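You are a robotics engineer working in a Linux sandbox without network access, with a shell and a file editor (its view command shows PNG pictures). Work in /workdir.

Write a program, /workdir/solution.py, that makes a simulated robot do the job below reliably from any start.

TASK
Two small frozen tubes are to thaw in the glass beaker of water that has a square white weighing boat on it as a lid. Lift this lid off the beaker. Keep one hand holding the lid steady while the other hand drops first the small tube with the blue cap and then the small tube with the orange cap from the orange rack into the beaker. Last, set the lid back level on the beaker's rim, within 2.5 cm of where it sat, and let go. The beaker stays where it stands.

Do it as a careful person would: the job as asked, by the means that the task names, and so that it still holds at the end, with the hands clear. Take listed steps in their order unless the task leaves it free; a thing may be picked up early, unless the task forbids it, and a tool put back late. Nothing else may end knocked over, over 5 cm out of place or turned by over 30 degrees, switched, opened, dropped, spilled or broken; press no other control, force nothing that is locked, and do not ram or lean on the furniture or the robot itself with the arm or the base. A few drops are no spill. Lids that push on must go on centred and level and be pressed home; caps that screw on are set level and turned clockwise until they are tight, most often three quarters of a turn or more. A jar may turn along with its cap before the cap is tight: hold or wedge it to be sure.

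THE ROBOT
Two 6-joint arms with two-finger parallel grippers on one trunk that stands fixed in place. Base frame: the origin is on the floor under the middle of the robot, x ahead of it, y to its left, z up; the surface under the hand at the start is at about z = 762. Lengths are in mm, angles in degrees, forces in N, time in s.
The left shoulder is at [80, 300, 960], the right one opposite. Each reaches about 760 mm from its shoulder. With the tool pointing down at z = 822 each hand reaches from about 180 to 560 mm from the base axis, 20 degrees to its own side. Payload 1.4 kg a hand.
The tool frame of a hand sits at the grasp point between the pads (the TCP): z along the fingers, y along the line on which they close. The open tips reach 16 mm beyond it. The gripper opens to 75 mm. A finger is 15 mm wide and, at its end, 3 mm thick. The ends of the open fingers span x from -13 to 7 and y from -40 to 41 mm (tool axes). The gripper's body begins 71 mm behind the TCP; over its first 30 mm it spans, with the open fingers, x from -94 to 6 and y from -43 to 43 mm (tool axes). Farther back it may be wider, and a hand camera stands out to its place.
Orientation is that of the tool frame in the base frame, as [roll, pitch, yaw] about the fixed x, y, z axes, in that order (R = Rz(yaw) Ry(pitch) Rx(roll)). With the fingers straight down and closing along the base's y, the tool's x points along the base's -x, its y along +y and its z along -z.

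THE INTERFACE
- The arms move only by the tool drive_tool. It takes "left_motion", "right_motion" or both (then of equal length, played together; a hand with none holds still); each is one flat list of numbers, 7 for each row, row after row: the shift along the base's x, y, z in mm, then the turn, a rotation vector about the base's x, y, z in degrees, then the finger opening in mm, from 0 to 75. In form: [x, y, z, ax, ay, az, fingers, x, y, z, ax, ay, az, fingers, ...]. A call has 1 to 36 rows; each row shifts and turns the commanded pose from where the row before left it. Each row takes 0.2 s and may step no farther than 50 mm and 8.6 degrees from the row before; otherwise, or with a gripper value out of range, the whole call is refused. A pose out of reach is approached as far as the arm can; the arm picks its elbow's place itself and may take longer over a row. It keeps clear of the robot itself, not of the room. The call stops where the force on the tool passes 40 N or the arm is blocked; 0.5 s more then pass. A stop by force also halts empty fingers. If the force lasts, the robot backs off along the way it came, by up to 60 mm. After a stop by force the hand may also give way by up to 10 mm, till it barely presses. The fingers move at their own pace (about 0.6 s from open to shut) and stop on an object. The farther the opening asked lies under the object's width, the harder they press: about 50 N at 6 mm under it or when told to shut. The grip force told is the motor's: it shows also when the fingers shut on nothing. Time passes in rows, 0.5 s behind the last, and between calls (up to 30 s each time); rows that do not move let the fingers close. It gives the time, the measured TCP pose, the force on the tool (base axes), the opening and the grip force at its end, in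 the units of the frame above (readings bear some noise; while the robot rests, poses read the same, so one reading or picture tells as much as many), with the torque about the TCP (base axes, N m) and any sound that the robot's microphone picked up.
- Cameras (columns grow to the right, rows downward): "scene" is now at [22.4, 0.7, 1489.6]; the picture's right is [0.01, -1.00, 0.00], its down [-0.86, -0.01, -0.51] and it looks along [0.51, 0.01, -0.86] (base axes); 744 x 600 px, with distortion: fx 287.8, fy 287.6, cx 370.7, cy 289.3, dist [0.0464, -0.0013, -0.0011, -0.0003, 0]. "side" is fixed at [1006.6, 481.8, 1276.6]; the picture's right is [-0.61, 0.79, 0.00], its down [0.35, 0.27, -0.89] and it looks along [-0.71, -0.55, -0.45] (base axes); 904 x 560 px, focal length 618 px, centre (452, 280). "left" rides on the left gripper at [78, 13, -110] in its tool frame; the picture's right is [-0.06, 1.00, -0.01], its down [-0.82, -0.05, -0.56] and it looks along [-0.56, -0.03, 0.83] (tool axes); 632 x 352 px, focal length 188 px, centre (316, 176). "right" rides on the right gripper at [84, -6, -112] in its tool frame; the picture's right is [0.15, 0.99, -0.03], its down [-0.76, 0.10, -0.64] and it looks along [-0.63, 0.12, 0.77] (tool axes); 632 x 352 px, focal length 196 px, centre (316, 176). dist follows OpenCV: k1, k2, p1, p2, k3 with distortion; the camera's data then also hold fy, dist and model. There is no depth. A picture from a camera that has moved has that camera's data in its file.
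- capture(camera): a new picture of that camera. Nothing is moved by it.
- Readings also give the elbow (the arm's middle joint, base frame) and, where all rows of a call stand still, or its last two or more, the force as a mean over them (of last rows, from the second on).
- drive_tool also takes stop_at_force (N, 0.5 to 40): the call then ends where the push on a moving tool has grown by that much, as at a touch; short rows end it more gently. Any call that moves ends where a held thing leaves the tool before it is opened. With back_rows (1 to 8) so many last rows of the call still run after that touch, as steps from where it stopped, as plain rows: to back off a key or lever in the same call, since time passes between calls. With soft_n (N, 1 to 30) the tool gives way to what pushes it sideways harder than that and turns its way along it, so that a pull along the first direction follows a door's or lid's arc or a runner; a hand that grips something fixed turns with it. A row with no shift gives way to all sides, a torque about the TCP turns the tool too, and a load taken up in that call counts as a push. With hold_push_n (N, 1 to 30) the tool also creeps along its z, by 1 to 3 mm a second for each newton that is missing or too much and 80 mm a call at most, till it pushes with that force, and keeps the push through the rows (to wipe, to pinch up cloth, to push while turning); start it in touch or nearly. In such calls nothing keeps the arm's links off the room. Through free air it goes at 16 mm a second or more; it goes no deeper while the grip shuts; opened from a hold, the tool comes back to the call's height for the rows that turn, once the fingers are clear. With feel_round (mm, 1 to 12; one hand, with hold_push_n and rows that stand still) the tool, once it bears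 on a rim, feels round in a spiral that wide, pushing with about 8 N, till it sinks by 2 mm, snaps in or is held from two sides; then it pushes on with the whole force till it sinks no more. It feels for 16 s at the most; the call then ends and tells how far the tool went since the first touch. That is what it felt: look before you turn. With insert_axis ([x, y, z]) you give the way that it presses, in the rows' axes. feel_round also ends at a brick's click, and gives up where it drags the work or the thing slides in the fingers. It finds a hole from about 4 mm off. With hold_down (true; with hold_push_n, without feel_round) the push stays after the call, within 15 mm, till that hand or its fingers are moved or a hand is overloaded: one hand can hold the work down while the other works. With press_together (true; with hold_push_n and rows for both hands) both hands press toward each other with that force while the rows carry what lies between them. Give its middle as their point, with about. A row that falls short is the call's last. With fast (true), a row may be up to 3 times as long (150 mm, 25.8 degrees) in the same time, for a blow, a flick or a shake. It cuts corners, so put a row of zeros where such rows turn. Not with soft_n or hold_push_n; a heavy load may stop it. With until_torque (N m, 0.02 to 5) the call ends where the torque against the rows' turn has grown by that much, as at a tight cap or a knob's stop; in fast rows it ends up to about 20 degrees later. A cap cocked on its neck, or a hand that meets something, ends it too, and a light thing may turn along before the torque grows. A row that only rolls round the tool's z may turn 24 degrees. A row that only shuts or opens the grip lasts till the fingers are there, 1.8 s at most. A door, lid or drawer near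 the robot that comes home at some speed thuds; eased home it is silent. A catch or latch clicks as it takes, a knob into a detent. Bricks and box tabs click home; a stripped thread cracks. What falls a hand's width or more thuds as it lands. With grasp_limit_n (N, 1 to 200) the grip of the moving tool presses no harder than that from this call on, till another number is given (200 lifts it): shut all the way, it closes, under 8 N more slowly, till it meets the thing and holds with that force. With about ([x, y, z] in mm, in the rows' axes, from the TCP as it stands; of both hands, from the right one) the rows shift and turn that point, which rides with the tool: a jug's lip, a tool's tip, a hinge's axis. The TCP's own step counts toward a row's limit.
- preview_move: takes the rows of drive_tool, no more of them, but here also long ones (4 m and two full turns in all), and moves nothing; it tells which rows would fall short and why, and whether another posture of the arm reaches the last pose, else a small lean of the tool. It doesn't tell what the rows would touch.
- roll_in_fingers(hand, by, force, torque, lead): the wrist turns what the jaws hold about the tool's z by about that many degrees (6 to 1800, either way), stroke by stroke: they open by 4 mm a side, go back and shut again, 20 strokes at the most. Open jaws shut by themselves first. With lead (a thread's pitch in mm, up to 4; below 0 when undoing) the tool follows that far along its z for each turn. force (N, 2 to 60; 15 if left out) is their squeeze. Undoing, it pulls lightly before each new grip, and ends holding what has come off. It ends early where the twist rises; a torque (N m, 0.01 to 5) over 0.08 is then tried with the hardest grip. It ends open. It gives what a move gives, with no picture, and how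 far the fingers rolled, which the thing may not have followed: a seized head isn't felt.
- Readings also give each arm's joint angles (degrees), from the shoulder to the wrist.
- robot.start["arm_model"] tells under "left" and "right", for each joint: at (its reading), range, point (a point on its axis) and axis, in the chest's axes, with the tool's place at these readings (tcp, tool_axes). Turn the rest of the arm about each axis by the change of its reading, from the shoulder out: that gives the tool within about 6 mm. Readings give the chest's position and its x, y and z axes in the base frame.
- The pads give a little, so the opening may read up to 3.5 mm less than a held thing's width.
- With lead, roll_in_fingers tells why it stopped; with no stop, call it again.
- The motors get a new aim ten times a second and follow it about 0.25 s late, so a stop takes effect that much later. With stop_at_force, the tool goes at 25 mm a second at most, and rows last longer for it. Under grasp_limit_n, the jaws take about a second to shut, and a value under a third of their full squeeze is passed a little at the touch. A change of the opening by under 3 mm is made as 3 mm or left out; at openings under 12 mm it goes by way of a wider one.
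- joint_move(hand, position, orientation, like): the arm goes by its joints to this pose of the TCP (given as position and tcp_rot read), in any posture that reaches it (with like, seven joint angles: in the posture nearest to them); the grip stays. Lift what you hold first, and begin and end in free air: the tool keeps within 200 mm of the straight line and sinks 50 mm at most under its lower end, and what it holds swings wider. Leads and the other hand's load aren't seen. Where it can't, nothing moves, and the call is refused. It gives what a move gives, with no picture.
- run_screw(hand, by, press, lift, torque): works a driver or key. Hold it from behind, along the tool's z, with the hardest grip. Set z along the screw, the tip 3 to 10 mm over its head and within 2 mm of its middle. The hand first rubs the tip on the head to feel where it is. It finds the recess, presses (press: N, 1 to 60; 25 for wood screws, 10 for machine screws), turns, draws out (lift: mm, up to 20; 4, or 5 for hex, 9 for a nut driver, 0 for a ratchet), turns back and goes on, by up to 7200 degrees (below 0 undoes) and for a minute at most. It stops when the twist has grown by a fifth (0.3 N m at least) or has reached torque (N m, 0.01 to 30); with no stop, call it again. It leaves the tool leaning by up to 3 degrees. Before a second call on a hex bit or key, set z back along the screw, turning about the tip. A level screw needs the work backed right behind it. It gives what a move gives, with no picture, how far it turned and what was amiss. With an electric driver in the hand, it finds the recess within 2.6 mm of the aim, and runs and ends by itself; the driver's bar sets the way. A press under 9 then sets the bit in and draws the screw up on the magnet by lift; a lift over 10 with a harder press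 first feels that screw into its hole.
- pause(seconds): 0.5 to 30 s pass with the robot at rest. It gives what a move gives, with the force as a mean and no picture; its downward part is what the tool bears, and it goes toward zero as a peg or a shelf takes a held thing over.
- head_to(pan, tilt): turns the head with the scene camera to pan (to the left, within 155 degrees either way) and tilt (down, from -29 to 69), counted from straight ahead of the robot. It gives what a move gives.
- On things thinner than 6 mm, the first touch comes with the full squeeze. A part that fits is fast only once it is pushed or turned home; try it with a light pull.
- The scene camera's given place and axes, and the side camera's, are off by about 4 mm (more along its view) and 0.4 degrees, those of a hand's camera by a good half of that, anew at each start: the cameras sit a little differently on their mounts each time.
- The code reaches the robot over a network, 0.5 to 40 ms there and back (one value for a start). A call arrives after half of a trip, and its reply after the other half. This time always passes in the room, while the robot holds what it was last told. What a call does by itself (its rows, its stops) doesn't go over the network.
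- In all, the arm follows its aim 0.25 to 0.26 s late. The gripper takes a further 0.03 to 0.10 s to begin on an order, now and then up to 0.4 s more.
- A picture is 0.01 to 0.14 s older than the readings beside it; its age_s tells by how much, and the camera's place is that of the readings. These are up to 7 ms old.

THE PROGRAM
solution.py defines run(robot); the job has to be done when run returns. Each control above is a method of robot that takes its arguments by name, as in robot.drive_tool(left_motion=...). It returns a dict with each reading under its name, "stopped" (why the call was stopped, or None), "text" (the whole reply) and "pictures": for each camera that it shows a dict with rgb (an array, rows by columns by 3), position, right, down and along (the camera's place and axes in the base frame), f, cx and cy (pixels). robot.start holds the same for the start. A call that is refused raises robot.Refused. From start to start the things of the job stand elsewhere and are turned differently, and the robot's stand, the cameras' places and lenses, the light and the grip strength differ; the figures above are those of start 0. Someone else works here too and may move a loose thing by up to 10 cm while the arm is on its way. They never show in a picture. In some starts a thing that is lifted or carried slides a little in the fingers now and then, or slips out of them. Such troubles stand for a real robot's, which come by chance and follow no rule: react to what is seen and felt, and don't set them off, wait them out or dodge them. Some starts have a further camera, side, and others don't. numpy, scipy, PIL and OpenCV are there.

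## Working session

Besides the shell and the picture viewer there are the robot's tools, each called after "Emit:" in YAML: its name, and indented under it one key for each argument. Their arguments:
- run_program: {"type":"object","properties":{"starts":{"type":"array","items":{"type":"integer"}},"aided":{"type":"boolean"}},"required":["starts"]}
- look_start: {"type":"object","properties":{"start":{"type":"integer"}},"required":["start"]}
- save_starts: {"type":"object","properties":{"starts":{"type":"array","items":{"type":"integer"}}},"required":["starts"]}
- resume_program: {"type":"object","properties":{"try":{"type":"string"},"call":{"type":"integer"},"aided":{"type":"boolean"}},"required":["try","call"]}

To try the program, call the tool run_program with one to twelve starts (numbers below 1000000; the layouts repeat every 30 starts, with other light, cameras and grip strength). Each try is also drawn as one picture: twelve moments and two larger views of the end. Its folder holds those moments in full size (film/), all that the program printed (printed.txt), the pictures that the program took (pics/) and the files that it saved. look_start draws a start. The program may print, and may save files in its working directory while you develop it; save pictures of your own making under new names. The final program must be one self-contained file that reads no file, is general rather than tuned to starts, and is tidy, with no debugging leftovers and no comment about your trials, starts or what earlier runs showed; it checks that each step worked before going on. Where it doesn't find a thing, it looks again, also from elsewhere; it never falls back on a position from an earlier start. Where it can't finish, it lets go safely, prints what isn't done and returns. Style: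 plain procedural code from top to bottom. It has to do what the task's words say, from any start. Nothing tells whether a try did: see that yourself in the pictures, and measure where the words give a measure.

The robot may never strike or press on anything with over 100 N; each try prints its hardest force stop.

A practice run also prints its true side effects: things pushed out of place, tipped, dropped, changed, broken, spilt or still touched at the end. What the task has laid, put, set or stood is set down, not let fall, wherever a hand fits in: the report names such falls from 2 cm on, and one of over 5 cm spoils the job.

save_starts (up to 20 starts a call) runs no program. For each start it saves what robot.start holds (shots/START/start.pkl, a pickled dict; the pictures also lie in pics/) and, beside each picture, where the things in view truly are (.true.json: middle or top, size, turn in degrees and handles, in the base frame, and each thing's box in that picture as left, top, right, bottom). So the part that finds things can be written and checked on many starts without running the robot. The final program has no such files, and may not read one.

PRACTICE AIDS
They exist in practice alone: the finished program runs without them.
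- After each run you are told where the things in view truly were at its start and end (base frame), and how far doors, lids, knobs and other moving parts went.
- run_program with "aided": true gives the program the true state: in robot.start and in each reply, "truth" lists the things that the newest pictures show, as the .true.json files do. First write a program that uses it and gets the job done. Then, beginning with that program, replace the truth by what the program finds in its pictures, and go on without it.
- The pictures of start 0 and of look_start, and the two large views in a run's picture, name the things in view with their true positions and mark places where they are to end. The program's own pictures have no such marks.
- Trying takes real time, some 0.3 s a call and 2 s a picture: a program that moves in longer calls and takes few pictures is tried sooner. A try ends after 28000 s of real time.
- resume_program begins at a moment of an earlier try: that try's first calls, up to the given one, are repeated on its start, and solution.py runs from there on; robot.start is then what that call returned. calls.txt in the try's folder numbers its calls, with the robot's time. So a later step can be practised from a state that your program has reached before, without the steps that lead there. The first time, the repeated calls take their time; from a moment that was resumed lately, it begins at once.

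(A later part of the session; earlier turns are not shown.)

```bash
cd /workdir && cat src/c_motion.py src/d_looking.py
```

```text
# ---------------------------------------------------------------- the arms

def read_pose(reading, hand):
    return (np.array(reading[hand + "_position"], float),
            Rotation.from_euler("xyz", reading[hand + "_tcp_rot"], degrees=True).as_matrix())


def make_arm(start, hand):
    """The arm's model, and what is learnt about it on the way."""
    model, chest = start["arm_model"][hand], np.array(start["chest position"])
    pose = read_pose(start, hand)
    friction = np.array([0.2, 0.75, 0.5, 0.45, 0.3, 0.3])
    picture = start["pictures"][hand]
    low, high = np.array(model["range"])[JOINTS].T
    return {"name": hand, "at": np.array(model["at"])[JOINTS],
            "low": low + [2, 2, 22, 2, 2, 2], "high": high - 2,   # the elbow keeps short of being stretched
            "points": np.array(model["point"])[JOINTS] + chest, "axes": unit(np.array(model["axis"])[JOINTS]),
            "tool": (np.array(model["tcp"]) + chest, turn(turn_of(np.array(model["tool_axes"]).T))),
            "camera": ((picture["position"] - pose[0]) @ pose[1],
                       np.array([picture["right"], picture["down"], picture["along"]]) @ pose[1]),
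            "field": np.array([picture["cx"], picture["cy"]]) / picture["f"],
            "aim": pose,                               # the commanded pose
            "lead": np.array([-friction, friction]),   # how far a joint's command must lead, each way
            "opening": 75.0,
            "load": None,                              # the held thing's pose in the tool frame
            "last_held": None,                         # where that thing last was in the fingers
            "twist": np.zeros(3), "twist_cov": 9.0 * np.eye(3),   # true against read turn of the tool
            "seen": {},                                # the things' poses by this hand's camera
            "offset": np.zeros(3)}                     # a place by this hand's camera less that by the head's


def forward(arm, joints):
    """The tool's pose, and the joints' places and axes."""
    frame, points, axes = (np.zeros(3), np.eye(3)), [], []
    for point, axis, angle in zip(arm["points"], arm["axes"], joints - arm["at"]):
        points.append(placed(frame, point))
        axes.append(frame[1] @ axis)
        rotation = turn(axis * angle)
        frame = placed(frame, point - rotation @ point), frame[1] @ rotation
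    return (placed(frame, arm["tool"][0]), frame[1] @ arm["tool"][1]), np.array(points), np.array(axes)


def solve(arm, pose, joints):
    """Joint angles that come nearest to the pose, and by how much they miss it."""
    wanted, joints = pose[1] @ turn(-arm["twist"]), np.clip(joints, arm["low"], arm["high"])
    for _ in range(30):
        (position, rotation), points, axes = forward(arm, joints)
        miss = np.r_[pose[0] - position, 200 * np.radians(turn_of(wanted @ rotation.T))]
        if np.linalg.norm(miss) < 0.05:
            break
        slopes = np.hstack([np.cross(axes, position - points), 200 * axes])
        for _ in range(3):
            step = np.degrees(np.linalg.solve(slopes @ slopes.T + 25 * np.eye(6), slopes @ miss))
            slopes[np.where(step < 0, joints <= arm["low"], joints >= arm["high"])] = 0
        if np.abs(step).max() < 0.005:
            break
        joints = np.clip(joints + step * min(1, 20 / np.abs(step).max()), arm["low"], arm["high"])
    return joints, np.linalg.norm(miss)


def room_in_joints(arm, pose):
    """Degrees left to the nearest joint limit or to a stretched elbow; below 0 out of reach."""
    joints, miss = solve(arm, pose, np.array([0.0, 35, 80, 25, 90, 0]))
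    if miss > 0.5:
        return -1.0
    return min((joints - arm["low"] - [0, 0, 8, 0, 0, 0]).min(), (arm["high"] - joints).min())


def hand_pose(rig, arm):
    position, rotation = read_pose(rig["reading"], arm["name"])
    return position, rotation @ turn(arm["twist"])


def hand_joints(rig, arm):
    return np.array(rig["reading"][arm["name"] + "_joint angles"])[JOINTS]


def finger_gap(rig, arm):
    return rig["reading"][arm["name"] + "_width"]


def holds(rig, arm):
    if finger_gap(rig, arm) < LID_GAP[0]:
        arm["load"] = None
    return arm["load"] is not None


def drive(rig, arm, aims):
    """Commands these poses, one a row."""
    rows, last = [], arm["aim"]
    for aim in aims:
        shift, spin = aim[0] - last[0], turn_of(aim[1] @ last[1].T)
        count = int(max(np.linalg.norm(shift) / 48, np.linalg.norm(spin) / 8.3)) + 1
        rows += [[*shift / count, *spin / count, arm["opening"]]] * count
        last = aim
    for first in range(0, len(rows), 36):
        motion = {arm["name"] + "_motion": np.ravel(rows[first:first + 36]).tolist()}
        rig["reading"] = rig["robot"].drive_tool(grasp_limit_n=SQUEEZE, **motion)
        if arm["load"]:
            arm["last_held"] = placed(hand_pose(rig, arm), arm["load"][0])
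        if rig["reading"]["stopped"]:
            arm["aim"] = read_pose(rig["reading"], arm["name"])
            raise Setback(rig["reading"]["stopped"])
    arm["aim"] = last
    if arm["load"] and not holds(rig, arm):
        raise Setback(f"the {arm['name']} hand lost what it held")


def move(rig, arm, poses, step=25.0):
    """Goes straight from pose to pose by step a row, leading each joint by its friction."""
    corners = [hand_pose(rig, arm)] + list(poses)
    legs = [(b[0] - a[0], turn_of(b[1] @ a[1].T)) for a, b in zip(corners, corners[1:])]
    marks = np.cumsum([0] + [max(np.linalg.norm(shift), 5 * np.linalg.norm(spin), 0.01) for shift, spin in legs])
    count = int(marks[-1] / step) + 3
    pace = np.minimum(np.minimum(np.arange(count) + 1, count - np.arange(count)), 3)
    joints, push, aims = hand_joints(rig, arm), np.zeros(6), []
    middle, half = arm["lead"].mean(axis=0), (arm["lead"][1] - arm["lead"][0]) / 2
    for along in np.interp(np.cumsum(pace) / pace.sum() * marks[-1], marks, np.arange(len(marks))):
        k = min(int(along), len(legs) - 1)
        pose = corners[k][0] + (along - k) * legs[k][0], turn((along - k) * legs[k][1]) @ corners[k][1]
        following, miss = solve(arm, pose, joints)
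        if miss > 25:
            raise Setback(f"the way of the {arm['name']} hand leads out of its reach")
        push, joints = np.clip(push + (following - joints) / 0.25, -1, 1), following
        aims.append(forward(arm, joints + middle + push * half)[0])
    drive(rig, arm, aims + aims[-1:] + [forward(arm, joints + middle)[0]])
    short = np.clip(joints - hand_joints(rig, arm), -1, 1)
    arm["lead"] = np.clip(arm["lead"] + 0.4 * short * [push < -0.99, push > 0.99], [[-2], [0]], [[0], [2]])


def settle(rig, arm, pose, within=2.0, step=8.0):
    """Goes to the pose and corrects until the readings agree with it."""
    for slack in np.arange(0, 2.5, 0.4):
        move(rig, arm, [pose], step)
        miss = distance(hand_pose(rig, arm)[0], pose[0])
        if miss < within + slack:
            return
        if miss > within + 6 and slack > 0.5:
            raise Setback(f"the {arm['name']} hand stays {miss:.0f} mm from where it should go")


def touch_down(rig, arm, pose):
    """Aims a little under the pose, so that the soft arm comes to rest on what lies there."""
    lead = arm["lead"]
    move(rig, arm, [shifted(pose, -4 * UP)], 5)
    arm["lead"] = lead


def set_fingers(rig, arm, opening):
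    arm["opening"], arm["load"] = opening, None
    drive(rig, arm, [arm["aim"]] * 3)


def grip(rig, arm, pose, name, gap):
    """Shuts the fingers on the thing at this pose."""
    opening, arm["last_held"] = arm["opening"], pose[0]
    rig["touched"].add(name)
    set_fingers(rig, arm, 0.0)
    if not gap[0] < finger_gap(rig, arm) < gap[1]:
        set_fingers(rig, arm, opening)
        raise Setback(f"the {arm['name']} hand got no good hold")
    arm["load"] = relative(hand_pose(rig, arm), pose)


# ---------------------------------------------------------------- looking

def head_view(rig, pan=0, tilt=54):
    if rig["head"] != (pan, tilt):
        rig["reading"], rig["head"] = rig["robot"].head_to(pan=pan, tilt=tilt), (pan, tilt)
    return make_view(rig["robot"].capture(camera="scene")["pictures"]["scene"])


def hand_view(rig, arm):
    view = make_view(rig["robot"].capture(camera=arm["name"])["pictures"][arm["name"]])
    view["tool"] = read_pose(rig["reading"], arm["name"])
    view = without(view, placed(view["tool"], gripper_parts(finger_gap(rig, arm))))
    view["hidden"] = cv2.dilate(view["hidden"], np.ones((5, 5)))
    return twisted(view, arm["twist"])


def aligned(thing, pose, expected):
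    """Of the turns in which the thing looks the same, the one nearest to the expected; upright if nearly so."""
    periods = round(heading_of((expected[1].T @ pose[1])[:, 0]) / thing["period"])
    rotation = pose[1] @ yaw(-periods * thing["period"])
    return pose[0], yaw(heading_of(rotation[:, 0])) if tilt_of(rotation) < 4 else rotation


def known_pose(rig, arm, thing):
    return arm["seen"].get(thing["name"]) or shifted(rig["seen"][thing["name"]], arm["offset"])


def survey(rig, thing):
    """Finds the thing with the head's camera, at first anywhere, later on around its last place."""
    last = rig["seen"].get(thing["name"])
    centre, radius = (flat(last[0]), 330 if thing is LID else 150) if last else (np.array([540.0, 0, 0]), 480)
    heights = thing["heights"] if last else thing["heights"][:1]
    for pan, tilt in ((0, 54), (20, 50), (-20, 50)):
        view = head_view(rig, pan, tilt)
        fit = search(view, thing, [centre + (BENCH_Z + height) * UP for height in heights], radius, np.eye(3), 0.1)
        if fit:
            rig["seen"][thing["name"]] = aligned(thing, fit["pose"], last or fit["pose"])
            rig["missing"].discard(thing["name"])
            for arm in (rig["holder"], rig["dropper"]):
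                if distance(known_pose(rig, arm, thing)[0], fit["pose"][0] + arm["offset"]) > 12:
                    del arm["seen"][thing["name"]]
            return
    raise Setback(f"the {thing['name']} is nowhere to be seen")


def note_fit(rig, arm, thing, fit):
    """Takes what a hand's camera has measured for the thing's pose and the hand's twist."""
    if fit is None:
        rig["missing"].add(thing["name"])
        raise Setback(f"the {arm['name']} hand does not see the {thing['name']}")
    expected = known_pose(rig, arm, thing)
    pose = aligned(thing, fit["pose"], expected)
    if not arm["offset"].any() and distance(pose[0], expected[0]) < 40:
        arm["offset"] = pose[0] - expected[0]
    if thing is not BEAKER:
        arm["twist"], arm["twist_cov"] = arm["twist"] + fit["twist"], fit["twist_cov"] + 0.1 * np.eye(3)
    arm["seen"][thing["name"]] = pose
    return pose


def measure(rig, arm, thing, view):
    """Finds a standing thing in a hand's view. Gives its pose, and the view as the hand is truly turned."""
    centres = [known_pose(rig, arm, thing)[0]]
    if thing is BEAKER:
        fit = search(view, thing, centres, 35, 0.02 * np.eye(3), 1.5)
    elif thing is LID and "lid" in rig["touched"]:
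        fit = search(view, thing, centres, 70, arm["twist_cov"], 15, 10)
    else:
        fit = search(view, thing, centres, 125, arm["twist_cov"], 8)
    return note_fit(rig, arm, thing, fit), twisted(view, fit["twist"])


def edge_on(view, pose):
    """Whether the camera is too low to measure the top face of a thing at this pose."""
    return (view["position"] - pose[0]) @ pose[1][:, 2] < 15


def track(rig, arm, thing, leeway):
    """Measures the thing again from closer by. Gives None if it is no longer there."""
    view, expected = hand_view(rig, arm), known_pose(rig, arm, thing)
    if edge_on(view, expected):
        return expected
    tilt_leeway = 2.0 if tilt_of(expected[1]) > 1 else 0.5
    fit = fit_thing(view, thing["shade"](view["rgb"]), thing, expected,
                    (leeway, leeway, 2.5, tilt_leeway, tilt_leeway, 1), arm["twist_cov"])
    if fit is None or fit["score"] < thing["by_hand"]:
        return None
    rival = search(view, thing, [expected[0]], 60, arm["twist_cov"], 2.5)
    if rival and rival["score"] > fit["score"] and distance(rival["pose"][0], fit["pose"][0]) > 15:
        return None
    return note_fit(rig, arm, thing, fit)


def look_at_held_lid(rig, arm):
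    """Measures how the lid lies in the fingers. Gives the view with the lid blotted out."""
    view = hand_view(rig, arm)
    shade, fits = whiteness(view["rgb"]), []
    for slip in (0, -12, 12, -25, 25, -40, 40):
        guess = composed(view["tool"], composed((np.zeros(3), turn([0, slip, 0])), arm["load"]))
        fit = fit_thing(view, shade, LID, guess, (3, 3, 3, 3, 3, 3), 1e-4 * np.eye(3))
        if fit and fit["score"] > LID["by_hand"] and not edge_on(view, composed(view["tool"], arm["load"])):
            fits.append((0.05 * (slip != 0) - fit["score"], relative(view["tool"], fit["pose"])))
    arm["load"] = cheapest(fits) or arm["load"]
    return without(view, [placed(composed(view["tool"], arm["load"]), 1.06 * lid_points())])


def over_rack(rig, place):
    rack = known_pose(rig, rig["dropper"], RACK)
    return np.all(np.abs((place - rack[0]) @ rack[1])[:2] < RACK_HALF[:2])


def other_tubes(rig):
    """Points around each of the tubes that are to stay in the rack for now."""
    rack = known_pose(rig, rig["dropper"], RACK)
    return [placed(rack, slot + cylinder(CAP_RADIUS + 1.5, -CAP_OVER_RACK - 3, 7)) for slot in rig["others"]]


def spot_fallen_tube(rig, colour, near):
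    """Looks with the head around this place for a tube that lies where nothing lay at first."""
    arm, view = rig["dropper"], head_view(rig)
    rack, beaker = known_pose(rig, arm, RACK)[0], known_pose(rig, arm, BEAKER)[0]
    changed = cv2.blur(np.abs(view["rgb"] - rig["overview"]["rgb"]).max(axis=2), (2, 2)) > 0.15
    view["hidden"] = 1 - cv2.dilate(changed.astype(np.uint8), np.ones((7, 7)))
    view["position"] = view["position"] + arm["offset"]
    view = without(view, other_tubes(rig) + [beaker + cylinder(BEAKER_RADIUS, WATER_FOOT, WATER_TOP)])
    tube = lying_tube(view, colour, rack + CAP_RADIUS * UP, 100)
    if tube and over_rack(rig, placed(tube, TUBE_MIDDLE)) and distance(flat(tube[0]), flat(near)) < 120:
        return tube
    return lying_tube(view, colour, flat(near) + (rack[2] - 2 * RACK_HALF[2] + CAP_RADIUS) * UP, 300)
```

```bash
cd /workdir && cat src/e_planning.py src/f_job.py src/z_dev.py
```

```text
# ---------------------------------------------------------------- planning

def hand_points(arm, opening):
    """Points on the hand's surface, in the tool frame."""
    parts = gripper_parts(opening)
    between = [part[:4] * share + part[4:] * (1 - share) for part in parts for share in (0.25, 0.5, 0.75)]
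    camera = arm["camera"][0] + np.array(list(itertools.product((-14, 14), repeat=3)))
    wrist = [circle(8) * radius + [x, 0, z] for x, z, radius in ((-44, -135, 35), (-65, -180, 55), (-50, -240, 50))]
    return np.vstack(parts + between + [camera] + wrist)


def lid_points():
    rim = lid_outline(1000 * UP, 1.0)[0]
    return np.vstack([rim, rim * LID_FOOT / LID_HALF - LID_DEPTH * UP])


def tube_points():
    return cylinder(CAP_RADIUS, -CAP_OVER_FOOT, 5)


def clearance(rig, arm, points):
    """The least distance of these points from the bench, the beaker's wall and the filled rack."""
    beaker, rack = known_pose(rig, arm, BEAKER)[0], known_pose(rig, arm, RACK)
    out, up = np.linalg.norm(flat(points - beaker), axis=1), points[:, 2] - beaker[2]
    beyond = np.abs((points - rack[0]) @ rack[1]) - [RACK_HALF[0], RACK_HALF[1], CAP_OVER_RACK + 5]
    return min(np.hypot(out - BEAKER_RADIUS + 1, np.maximum(up, 0)).min(), up.min() + BEAKER_HEIGHT,
               np.linalg.norm(np.maximum(beyond, 0), axis=1).min())


def body_clearance(rig, arm, pose):
    """The clearance of the hand behind its fingertips."""
    points = hand_points(arm, 36)
    return clearance(rig, arm, placed(pose, points[points[:, 2] < -40]))


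def outward_from(arm, place):
    return unit(flat(place - arm["points"][0]))


def reach_pose(arm, place, least_pitch):
    """The tool at this place, pitched no farther forward than the reach demands."""
    heading = heading_of(outward_from(arm, place))
    poses = [(place, tool_turn(heading, pitch)) for pitch in np.arange(least_pitch, 92, 2.5)]
    return next((pose for pose in poses if room_in_joints(arm, pose) > 8), poses[-1])


def viewing_pose(arm, target, depth, height):
    """A pose this high over the target from which the hand's camera sees it down to this depth."""
    outward = outward_from(arm, target)
    for back in range(40, 260, 15):
        pose = reach_pose(arm, target - back * outward + height * UP, 15)
        local = arm["camera"][1] @ ((target - 45 * outward - depth * UP - pose[0]) @ pose[1] - arm["camera"][0])
        if np.all(np.abs(local[:2]) < 0.72 * arm["field"] * local[2]):
            break
    return pose


def swung(arm, pose, place):
    """The level pose that a thing has when the arm has swung it from pose to place."""
    swing = heading_of(outward_from(arm, place)) - heading_of(outward_from(arm, pose[0]))
    return place, yaw(heading_of(pose[1][:, 0]) + swing)


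def carrying_pose(rig, arm, place):
    """The tool's pose that holds the lid level at this place."""
    tool = hand_pose(rig, arm)
    lid = composed(tool, arm["load"])
    return composed(swung(arm, lid, place), relative(lid, tool))


def lid_seat(rig):
    return known_pose(rig, rig["holder"], BEAKER)[0] + LID_DEPTH * UP


def clutter(rig, arm, place):
    """The share of the ground under this place that is not bare, dark bench."""
    view = rig["overview"]
    pixels = project(view, plane_grid(flat(place - arm["offset"]) + BENCH_Z * UP, 84, 7))
    return np.mean((sample(view["rgb"], pixels).max(axis=-1) > 0.3) & in_sight(view, pixels))


def holding_poses(rig, arm, lid, tool):
    """(cost, tool pose) for holding the lid aside: out of the other hand's way, and best over bare bench."""
    hovering, other, options = lid_seat(rig) + LIFT * UP, rig["dropper"], []
    stations = hovering - 30 * UP, hovering + 30 * UP, known_pose(rig, arm, RACK)[0] + 90 * UP
    taken = np.vstack([placed(reach_pose(other, station, 50), hand_points(other, 75)) for station in stations])
    carried = np.vstack([hand_points(arm, 0), placed(relative(tool, lid), lid_points())])
    for bearing, away in itertools.product(range(-140, -19, 12), (120, 140, 165, 200)):
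        place = hovering + away * yaw(bearing) @ outward_from(arm, hovering)
        pose = composed(swung(arm, lid, place), relative(lid, tool))
        if room_in_joints(arm, pose) > 0 and clearance(rig, arm, placed(pose, carried)) > 20:
            crowding = max(60 - cdist(placed(pose, carried), taken).min(), 0)
            options.append((100 * clutter(rig, arm, place) + 4 * crowding + 0.15 * away, pose))
    return options


def plan_lid_grasp(rig, arm, lid):
    """The pose that pinches the middle of one sloping wall, and the way down that wall."""
    lean, ahead, options = np.radians(LID_SLOPE + 1), outward_from(arm, lid[0]), []
    hovering = swung(arm, lid, lid_seat(rig) + LIFT * UP)
    for quarter, side, pitch in itertools.product(range(4), (1, -1), range(0, 71, 7)):
        outward = lid[1] @ yaw(90 * quarter)[:, 0]
        along, down = side * np.cross(lid[1][:, 2], outward), -np.sin(lean) * outward - np.cos(lean) * lid[1][:, 2]
        if along @ ahead < -0.3:
            continue
        sin, cos = np.sin(np.radians(pitch)), np.cos(np.radians(pitch))
        x, z = sin * down - cos * along, cos * down + sin * along
        place = lid[0] + (LID_HALF - 1.5) * outward + (17 - 5 * sin - 16 * cos) * down - 6 * sin * along
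        pose = place, np.column_stack([x, np.cross(z, x), z])
        stations = pose, shifted(pose, -35 * down), composed(hovering, relative(lid, pose))
        room = min(room_in_joints(arm, station) for station in stations)
        free = min(body_clearance(rig, arm, station) for station in stations)
        if room > 0 and free > 8:
            cost = 2 * max(20 - room, 0) + 3 * max(25 - free, 0) + abs(pitch - 7) + 25 * outward[1] - 15 * along @ ahead
            options.append((cost, (pose, down)))
    options = [(cost + 0.4 * holding, grasp) for cost, grasp in ranked(options)[:6]
               for holding, _ in holding_poses(rig, arm, lid, grasp[0])]
    if not options:
        raise Setback("the lid lies where the hand cannot take it")
    return cheapest(options)


def plan_tube_grasp(rig, arm, cap):
    """The pose that takes a standing tube by its cap."""
    options = []
    for swerve, pitch in itertools.product((0, -15, 15, -30, 30, -45, 45), range(20, 71, 5)):
        rotation = tool_turn(heading_of(outward_from(arm, cap)) + swerve, pitch)
        pose = cap - rotation @ [-3, 0, 2], rotation
        room, free = room_in_joints(arm, shifted(pose, 45 * UP)), body_clearance(rig, arm, pose)
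        if room > 0 and free > 5:
            options.append((abs(swerve) + abs(pitch - 35) + max(10 - room, 0) + 3 * max(18 - free, 0), pose))
    if not options:
        raise Setback("the tube stands where the hand cannot take it")
    return cheapest(options)


def plan_pick_up(rig, arm, tube):
    """The pose that takes a lying tube by its middle, with the fingertips on what it lies on."""
    middle, options = placed(tube, TUBE_MIDDLE), []
    tips = np.array([point for point in hand_points(arm, 24) if point[2] > -20])
    others = flat(np.reshape([points.mean(axis=0) for points in other_tubes(rig)], (-1, 3)))
    for swerve, pitch, skew in itertools.product(range(-75, 76, 15), range(2, 53, 5), range(-30, 31, 15)):
        leaning = tool_turn(heading_of(outward_from(arm, middle)) + swerve, pitch)
        y, z = unit(np.cross(yaw(skew) @ tube[1][:, 2], leaning[:, 2])), leaning[:, 2]
        y = y if y @ leaning[:, 1] > 0 else -y
        rotation = np.column_stack([np.cross(y, z), y, z])
        pose = middle - flat(11 * z) - (CAP_RADIUS + (tips @ rotation[2]).min()) * UP, rotation
        options.append((abs(skew) + 120 * abs(y[2]) + 0.5 * abs(pitch - 15) + 0.1 * abs(swerve), pose))
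    for _, pose in ranked(options):
        if (np.all(cdist(flat(placed(pose, tips)), others) > CAP_RADIUS + 1) and body_clearance(rig, arm, pose) > 3
                and (over_rack(rig, middle) or clearance(rig, arm, placed(pose, tips) + 15 * UP) > 3)
                and room_in_joints(arm, shifted(pose, 40 * UP)) > 3):
            return pose
    raise Setback("the tube lies where the hand cannot take it")


def plan_set_down(rig, arm, outline):
    """The pose that sets the held thing on bare bench near by."""
    tool, options = hand_pose(rig, arm), []
    points = np.vstack([hand_points(arm, 28), placed(arm["load"], outline)])
    bench = known_pose(rig, arm, BEAKER)[0][2] - BEAKER_HEIGHT
    for place in plane_grid(flat(known_pose(rig, arm, BEAKER)[0]), 240, 60).reshape(-1, 3):
        rotation = yaw(heading_of(outward_from(arm, place)) - heading_of(outward_from(arm, tool[0]))) @ tool[1]
        pose = place + (bench + 1 - (points @ rotation[2]).min()) * UP, rotation
        if clearance(rig, arm, placed(pose, points) + 30 * UP) > 25 and room_in_joints(arm, shifted(pose, 130 * UP)) > 0:
            options.append((2000 * clutter(rig, arm, placed(pose, arm["load"][0])) + distance(pose[0], tool[0]), pose))
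    if not options:
        raise Setback("there is no free place on the bench")
    return cheapest(options)


def plan_drop(rig, arm, beaker, sideways):
    """The poses over and in the beaker's mouth. The tube leans, so that it won't stay standing."""
    outward, options = outward_from(arm, beaker), []
    points = np.vstack([hand_points(arm, 24), placed(arm["load"], tube_points())])
    for pitch in np.arange(20, 86, 2.5):
        rotation = tool_turn(heading_of(outward), pitch)
        place = beaker + sideways * np.cross(UP, outward) - rotation @ placed(arm["load"], TUBE_MIDDLE)
        over = flat(place) + (beaker[2] + 70) * UP, rotation
        poses = [(place + rise * UP, rotation) for rise in range(0, 40, 3)]
        drop = next((pose for pose in poses if clearance(rig, arm, placed(pose, points)) > 10), None)
        if drop and room_in_joints(arm, over) > 0:
            upright = max(17 - tilt_of(rotation @ arm["load"][1]), 0)
            options.append((3 * upright + 0.5 * abs(pitch - 50) + distance(drop[0], place), (over, drop)))
    if not options:
        raise Setback("the beaker stands where the hand cannot reach it")
    return cheapest(options)


# ---------------------------------------------------------------- going to the things

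def travel(rig, arm, goal):
    """Goes up clear of the things on the bench, then to the goal."""
    now = hand_pose(rig, arm)
    rise = max(min(goal[0][2], BENCH_Z + arm["offset"][2] + 170) - now[0][2], 0)
    back = 0.4 * max(rise - 30, 0) * outward_from(arm, now[0])
    move(rig, arm, [shifted(now, min(rise, 30) * UP), shifted(now, rise * UP - back), goal], 18 if arm["load"] else 25)


def park(rig, arm):
    """Draws the hand up and back, out of the head camera's and the other hand's way."""
    heading = np.copysign(12, arm["points"][0][1])
    goal = flat(arm["points"][0]) + yaw(heading) @ [240, 0, BENCH_Z + 250], tool_turn(heading, 15)
    if distance(hand_pose(rig, arm)[0], goal[0]) > 20:
        travel(rig, arm, goal)


def clear_the_view(rig):
    park(rig, rig["dropper"])
    if holds(rig, rig["holder"]):
        hold_lid_aside(rig)
    else:
        park(rig, rig["holder"])


def find(rig, arm, thing):
    """Takes the hand to where it sees the thing well, and measures it from there."""
    if thing["name"] in rig["missing"]:
        clear_the_view(rig)
        survey(rig, thing)
    for _ in range(3):
        expected, (depth, height) = known_pose(rig, arm, thing)[0], thing["viewing"]
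        height = max(height, known_pose(rig, arm, BEAKER)[0][2] + 48 - expected[2]) + 15 * (rig["setbacks"] % 3)
        travel(rig, arm, viewing_pose(arm, expected, depth, height))
        if not arm["load"] and arm["opening"] < 75:
            set_fingers(rig, arm, 75.0)
        view = hand_view(rig, arm)
        if arm["load"]:
            view = without(view, [placed(composed(view["tool"], arm["load"]), cylinder(10, -48, 6))])
        pose, view = measure(rig, arm, thing, view)
        if distance(pose[0], expected) < 40:
            return pose, view
    rig["missing"].add(thing["name"])
    raise Setback(f"the {thing['name']} does not stay in its place")


def close_in(rig, arm, thing, grasp, way):
    """Steers the open hand along way to the grasp, keeping the thing in sight. Gives the thing's pose."""
    pose = known_pose(rig, arm, thing)
    grasp, way = relative(pose, grasp), way @ pose[1]
    for back, within, step, leeway in ((45, 6, 20, 4), (22, 4, 7, 2.5), (0, 2, 7, 2.5)):
        settle(rig, arm, composed(pose, shifted(grasp, -back * way)), within, step)
        seen = track(rig, arm, thing, leeway)
        if seen is None:
            move(rig, arm, [composed(pose, shifted(grasp, -45 * way))], 8)
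            raise Setback(f"the {thing['name']} is no longer where it was")
        pose = seen
    if distance(hand_pose(rig, arm)[0], composed(pose, grasp)[0]) > 2.5:
        settle(rig, arm, composed(pose, grasp))
    return pose


# ---------------------------------------------------------------- the steps of the job

def look_around(rig):
    clear_the_view(rig)
    survey(rig, RACK)
    survey(rig, LID)
    rig["seen"]["beaker"] = shifted(rig["seen"]["lid"], -LID_DEPTH * UP)
    rig["overview"] = without(head_view(rig), [placed(rig["seen"]["lid"], 1.1 * lid_points())])


def take_lid(rig):
    """Picks the lid up from wherever it lies, and lifts it to the carrying height."""
    arm = rig["holder"]
    park(rig, rig["dropper"])
    lid, _ = find(rig, arm, LID)
    if "lid" not in rig["touched"]:
        arm["seen"]["beaker"] = shifted(lid, -LID_DEPTH * UP)
    arm["opening"] = 32.0
    lid = close_in(rig, arm, LID, *plan_lid_grasp(rig, arm, lid))
    if "lid" not in rig["touched"]:
        arm["seen"]["beaker"] = shifted(lid, -LID_DEPTH * UP)
    grip(rig, arm, lid, "lid", LID_GAP)
    rig["missing"].add("lid")
    raised = shifted(hand_pose(rig, arm), 20 * UP)
    move(rig, arm, [raised, carrying_pose(rig, arm, flat(lid[0]) + (lid_seat(rig)[2] + LIFT) * UP)], 8)
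    look_at_held_lid(rig, arm)


def hold_lid_aside(rig):
    arm = rig["holder"]
    if not holds(rig, arm):
        take_lid(rig)
    tool = hand_pose(rig, arm)
    lid = composed(tool, arm["load"])
    if distance(flat(lid[0]), flat(lid_seat(rig))) < 105:
        aside = cheapest(holding_poses(rig, arm, lid, tool))
        if aside is None:
            raise Setback("there is no room to hold the lid aside")
        move(rig, arm, [carrying_pose(rig, arm, flat(lid[0]) + (lid_seat(rig)[2] + LIFT) * UP), aside], 15)


def take_tube(rig, colour):
    """Takes the tube from the rack, or from where it has fallen. Tells whether it was found."""
    arm = rig["dropper"]
    rack, view = find(rig, arm, RACK)
    caps = read_rack(view, rack)
    slot = cheapest([(-brilliance(rgb, colour), place) for place, rgb in caps if brilliance(rgb, colour) > 0.2])
    if colour not in rig["touched"]:
        rig["others"] = [place for place, _ in caps if place is not slot]
    if slot is None or colour in rig["touched"]:
        clear_the_view(rig)
        fallen = spot_fallen_tube(rig, colour, arm["last_held"] if colour in rig["touched"] else rack[0])
        if fallen and pick_up_tube(rig, colour, fallen):
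            return True
        if slot is None:
            return False
        rack, _ = find(rig, arm, RACK)
    arm["opening"] = 36.0
    grasp = plan_tube_grasp(rig, arm, placed(rack, slot))
    rack = close_in(rig, arm, RACK, grasp, unit(0.4 * unit(flat(grasp[1][:, 2])) - UP))
    grip(rig, arm, (placed(rack, slot), np.eye(3)), colour, TUBE_GAP)
    move(rig, arm, [shifted(hand_pose(rig, arm), 40 * UP)], 8)
    return True


def pick_up_tube(rig, colour, spotted):
    """Picks up the tube that the head has spotted. Tells whether the hand saw it there too."""
    arm = rig["dropper"]
    travel(rig, arm, viewing_pose(arm, placed(spotted, TUBE_MIDDLE), 0, 125))
    rough = lying_tube(without(hand_view(rig, arm), other_tubes(rig)), colour, spotted[0], 50)
    if rough is None:
        return False
    grasp = plan_pick_up(rig, arm, rough)
    arm["opening"] = 24.0
    settle(rig, arm, shifted(grasp, 40 * UP), 5, 15)
    tube = lying_tube(without(hand_view(rig, arm), other_tubes(rig)), colour, rough[0], 25)
    if tube is None:
        return False
    grasp = shifted(grasp, placed(tube, TUBE_MIDDLE) - placed(rough, TUBE_MIDDLE))
    settle(rig, arm, shifted(grasp, 15 * UP), 2.5)
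    touch_down(rig, arm, grasp)
    grip(rig, arm, tube, colour, TUBE_GAP)
    move(rig, arm, [shifted(grasp, 40 * UP)], 8)
    if over_rack(rig, grasp[0]) and track(rig, arm, RACK, 6) is None:
        touch_down(rig, arm, grasp)
        set_fingers(rig, arm, 16.0)
        raise Setback("the rack came up with the tube")
    return True


def drop_tube(rig, colour):
    arm = rig["dropper"]
    beaker = find(rig, arm, BEAKER)[0][0]
    over, drop = plan_drop(rig, arm, beaker, 5 if colour == "blue" else -5)
    settle(rig, arm, over, 7, 18)
    settle(rig, arm, drop, 4)
    water = colours_within(hand_view(rig, arm), beaker + cylinder(WATER_RADIUS, WATER_FOOT, WATER_TOP))
    if len(water) > 300 and np.mean(water.max(axis=1) > 0.25) < 0.6:
        raise Setback("the beaker is no longer under the tube")
    if not holds(rig, rig["holder"]):
        raise Setback("the lid is no longer in the hand")
    set_fingers(rig, arm, 24.0)
    move(rig, arm, [over], 15)


def lies_in_beaker(rig, colour):
    arm = rig["dropper"]
    arm["opening"] = 75.0
    beaker = known_pose(rig, arm, BEAKER)[0]
    for height in (75, 130):
        travel(rig, arm, viewing_pose(arm, beaker, BEAKER_HEIGHT, height))
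        if shows_cap_in_water(hand_view(rig, arm), beaker, colour):
            return True
    clear_the_view(rig)
    survey(rig, BEAKER)
    return shows_cap_in_water(head_view(rig), rig["seen"]["beaker"][0], colour)


def transfer_tube(rig, colour):
    arm = rig["dropper"]
    hold_lid_aside(rig)
    if holds(rig, arm) or take_tube(rig, colour):
        drop_tube(rig, colour)
    elif colour in rig["touched"] and distance(flat(arm["last_held"]), flat(known_pose(rig, arm, BEAKER)[0])) < BEAKER_RADIUS:
        # The beaker's label can hide a cap from every camera.
        print(f"The {colour} cap is not in sight; its tube left the hand over the beaker and lies nowhere else.")
        return
    if not lies_in_beaker(rig, colour):
        raise Setback(f"the tube with the {colour} cap does not show in the beaker")


def put_lid_back(rig):
    arm, moved = rig["holder"], "beaker" in rig["missing"]
    park(rig, rig["dropper"])
    if not holds(rig, arm):
        take_lid(rig)
    if moved:
        clear_the_view(rig)
        survey(rig, BEAKER)
    seat = lid_seat(rig)
    settle(rig, arm, carrying_pose(rig, arm, seat + LIFT * UP), 5, 15)
    view = look_at_held_lid(rig, arm)
    if not moved and not edge_on(view, composed(view["tool"], arm["load"])):
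        # The place from which the lid was taken is the more exact, unless the beaker has left it.
        shift = flat(measure(rig, arm, BEAKER, view)[0][0] - seat)
        seat = seat + shift if np.linalg.norm(shift) > 12 else seat
    for height, within in ((10, 4), (0, 2)):
        settle(rig, arm, carrying_pose(rig, arm, seat + height * UP), within)
        look_at_held_lid(rig, arm)
    tool = hand_pose(rig, arm)
    lid = composed(tool, arm["load"])
    if distance(lid[0], seat) > 8 or tilt_of(lid[1]) > 8:
        raise Setback("the lid does not come down level on the rim")
    set_fingers(rig, arm, 32.0)
    arm["seen"]["lid"] = lid
    rig["missing"].discard("lid")
    free = shifted(tool, 42 * UP + 17 * unit(flat(tool[0] - lid[0])))
    move(rig, arm, [free, shifted(free, 30 * UP - 25 * outward_from(arm, seat))], 10)
    lid, _ = measure(rig, arm, LID, hand_view(rig, arm))
    if distance(lid[0], seat) > 14 or tilt_of(lid[1]) > 6:
        raise Setback("the lid does not lie level on the rim")
    arm["opening"] = 75.0
    park(rig, arm)


def let_go(rig, arm, outline):
    """Sets down on the bench what the hand still holds, and draws the hand back."""
    if holds(rig, arm):
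        pose = plan_set_down(rig, arm, outline)
        travel(rig, arm, shifted(pose, 130 * UP))
        move(rig, arm, [shifted(pose, 15 * UP)], 15)
        touch_down(rig, arm, pose)
        set_fingers(rig, arm, 28.0)
    park(rig, arm)


def give_up(rig, tubes):
    undone = [f"the tube with the {colour} cap is not in the beaker" for colour in tubes]
    undone.append("the lid is not back on the beaker" if "lid" in rig["touched"] else "the lid was not lifted")
    for _ in range(2):
        try:
            let_go(rig, rig["dropper"], tube_points())
            if holds(rig, rig["holder"]):
                put_lid_back(rig)
                undone.pop()
        except (Setback, rig["robot"].Refused) as setback:
            print("Setback:", setback)
    try:
        let_go(rig, rig["holder"], lid_points())
    except (Setback, rig["robot"].Refused) as setback:
        print("Setback:", setback)
    print("Not done:", "; ".join(undone) or "nothing")


def run(robot):
    rig = {"robot": robot, "reading": robot.start, "head": None, "overview": None, "setbacks": 0,
           "holder": make_arm(robot.start, LID_HAND), "dropper": make_arm(robot.start, TUBE_HAND),
           "seen": {},           # the things' poses by the head's camera
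           "missing": set(),     # things that the head has to find anew before a hand goes for them
           "touched": set(),     # things that a hand has gripped, so that they may lie anywhere
           "others": []}         # where the rack's other tubes stand
    tubes = ["blue", "orange"]
    while rig["setbacks"] < ATTEMPTS:
        try:
            if rig["overview"] is None:
                look_around(rig)
            while tubes:
                transfer_tube(rig, tubes[0])
                tubes.pop(0)
            put_lid_back(rig)
            print("Done: both tubes are in the beaker, and the lid is back on it.")
            return
        except (Setback, robot.Refused) as setback:
            print("Setback:", setback)
            rig["setbacks"] += 1
    give_up(rig, tubes)


import pickle as _pickle, traceback as _tb
np.set_printoptions(precision=1,suppress=True,linewidth=220)
class _Log:
    def __init__(s,r): s.r=r; s.start=r.start; s.Refused=r.Refused; s.L=[('start',{},r.start)]
    def __getattr__(s,n):
        def f(**k):
            o=getattr(s.r,n)(**k); s.L.append((n,k,o))
            odd=[l for l in o['text'].split('\n') if not l.startswith(('t:','left_','right_','chest','head pan','taken','left joints','right joints','stops so far','stopped in'))]
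            if odd or o.get('stopped'): _say('  !!',o.get('stopped'),odd)
            return o
        return f
_G={}
def _say(*a):
    print(' '.join(' '.join(str(x) for x in (f"[{len(_G['r'].L)-1}]",)+a).split()).replace('[ ','['),file=_G['f'],flush=True)
def _wrap(name,after):
    fn=globals().get(name)
    if fn is None: return
    def w(*a,**k):
        r=fn(*a,**k); after(r,*a,**k); return r
    globals()[name]=w
def _ps(p): return f"{p[0]} y{heading_of(p[1][:,0]):.0f} t{tilt_of(p[1]):.0f}"
def _a_move(r,rig,arm,poses,*a,**k):
    n=arm['name']; _say('move',n,rig['reading']['t'],'to',poses[-1][0],'p',round(180-tilt_of(poses[-1][1])),'err',hand_pose(rig,arm)[0]-poses[-1][0],'w',finger_gap(rig,arm))
def _a_fit(r,view,shade,thing,guess,*a,**k):
    if r:
        v=twisted(view,r['twist']); r['uv']=project(v,placed(r['pose'],outline_in(v,thing['fine'],r['pose'])[0]))
        _G['fits'].append((len(_G['r'].L)-1,[thing['name'].upper()],r['score'],r['uv'],r['pose']))
def _scores(): return [round(f[2]*100) for f in _G['fits'] if f[0]==len(_G['r'].L)-1]
_wrap('move',_a_move); _wrap('fit_thing',_a_fit)
_wrap('note_fit',lambda r,rig,arm,thing,fit:_say('seen',arm['name'],thing['name'],_ps(fit['pose']),round(fit['score']*100),'tw',arm['twist'],_scores()))
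_wrap('survey',lambda r,rig,thing:_say('survey',thing['name'],_ps(rig['seen'][thing['name']]),_scores()))
_wrap('look_at_held_lid',lambda r,rig,arm:_say('held',_ps(composed(r['tool'],arm['load'])),arm['load'][0],_scores()))
_wrap('set_fingers',lambda r,rig,arm,*a,**k:_say('fingers',arm['name'],a,finger_gap(rig,arm),rig['reading'][arm['name']+'_gripper_force']))
_wrap('read_rack',lambda r,view,rack,*a:_say('caps',[(*np.round(c)[:2].astype(int).tolist(),int(100*k.max()*tint(k,'blue')),int(100*k.max()*tint(k,'orange'))) for c,k in r]))
_wrap('shows_cap_in_water',lambda r,view,b,c:_say('in water',c,r))
def _a_lying(r,view,colour,*a):
    _say('lying',colour,r and (r[0],round(heading_of(r[1][:,2]))))
    if r: _G['fits'].append((len(_G['r'].L)-1,['TUBE%d'%r[0][2]],0,project(view,placed(r,tube_points())),r))
_wrap('lying_tube',_a_lying)
_init=Setback.__init__
def _si(self,*a): _init(self,*a); _say('SETBACK',*a,_scores())
Setback.__init__=_si
_run=run
def run(robot):
    _G.update(r=_Log(robot),f=open('dev.txt','w'),fits=[])
    try: _run(_G['r'])
    except Exception: _say(_tb.format_exc()); print(_tb.format_exc()[-400:])
    _pickle.dump(_G['r'].L,open('log.pkl','wb')); _pickle.dump(_G['fits'],open('fits.pkl','wb'))
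```

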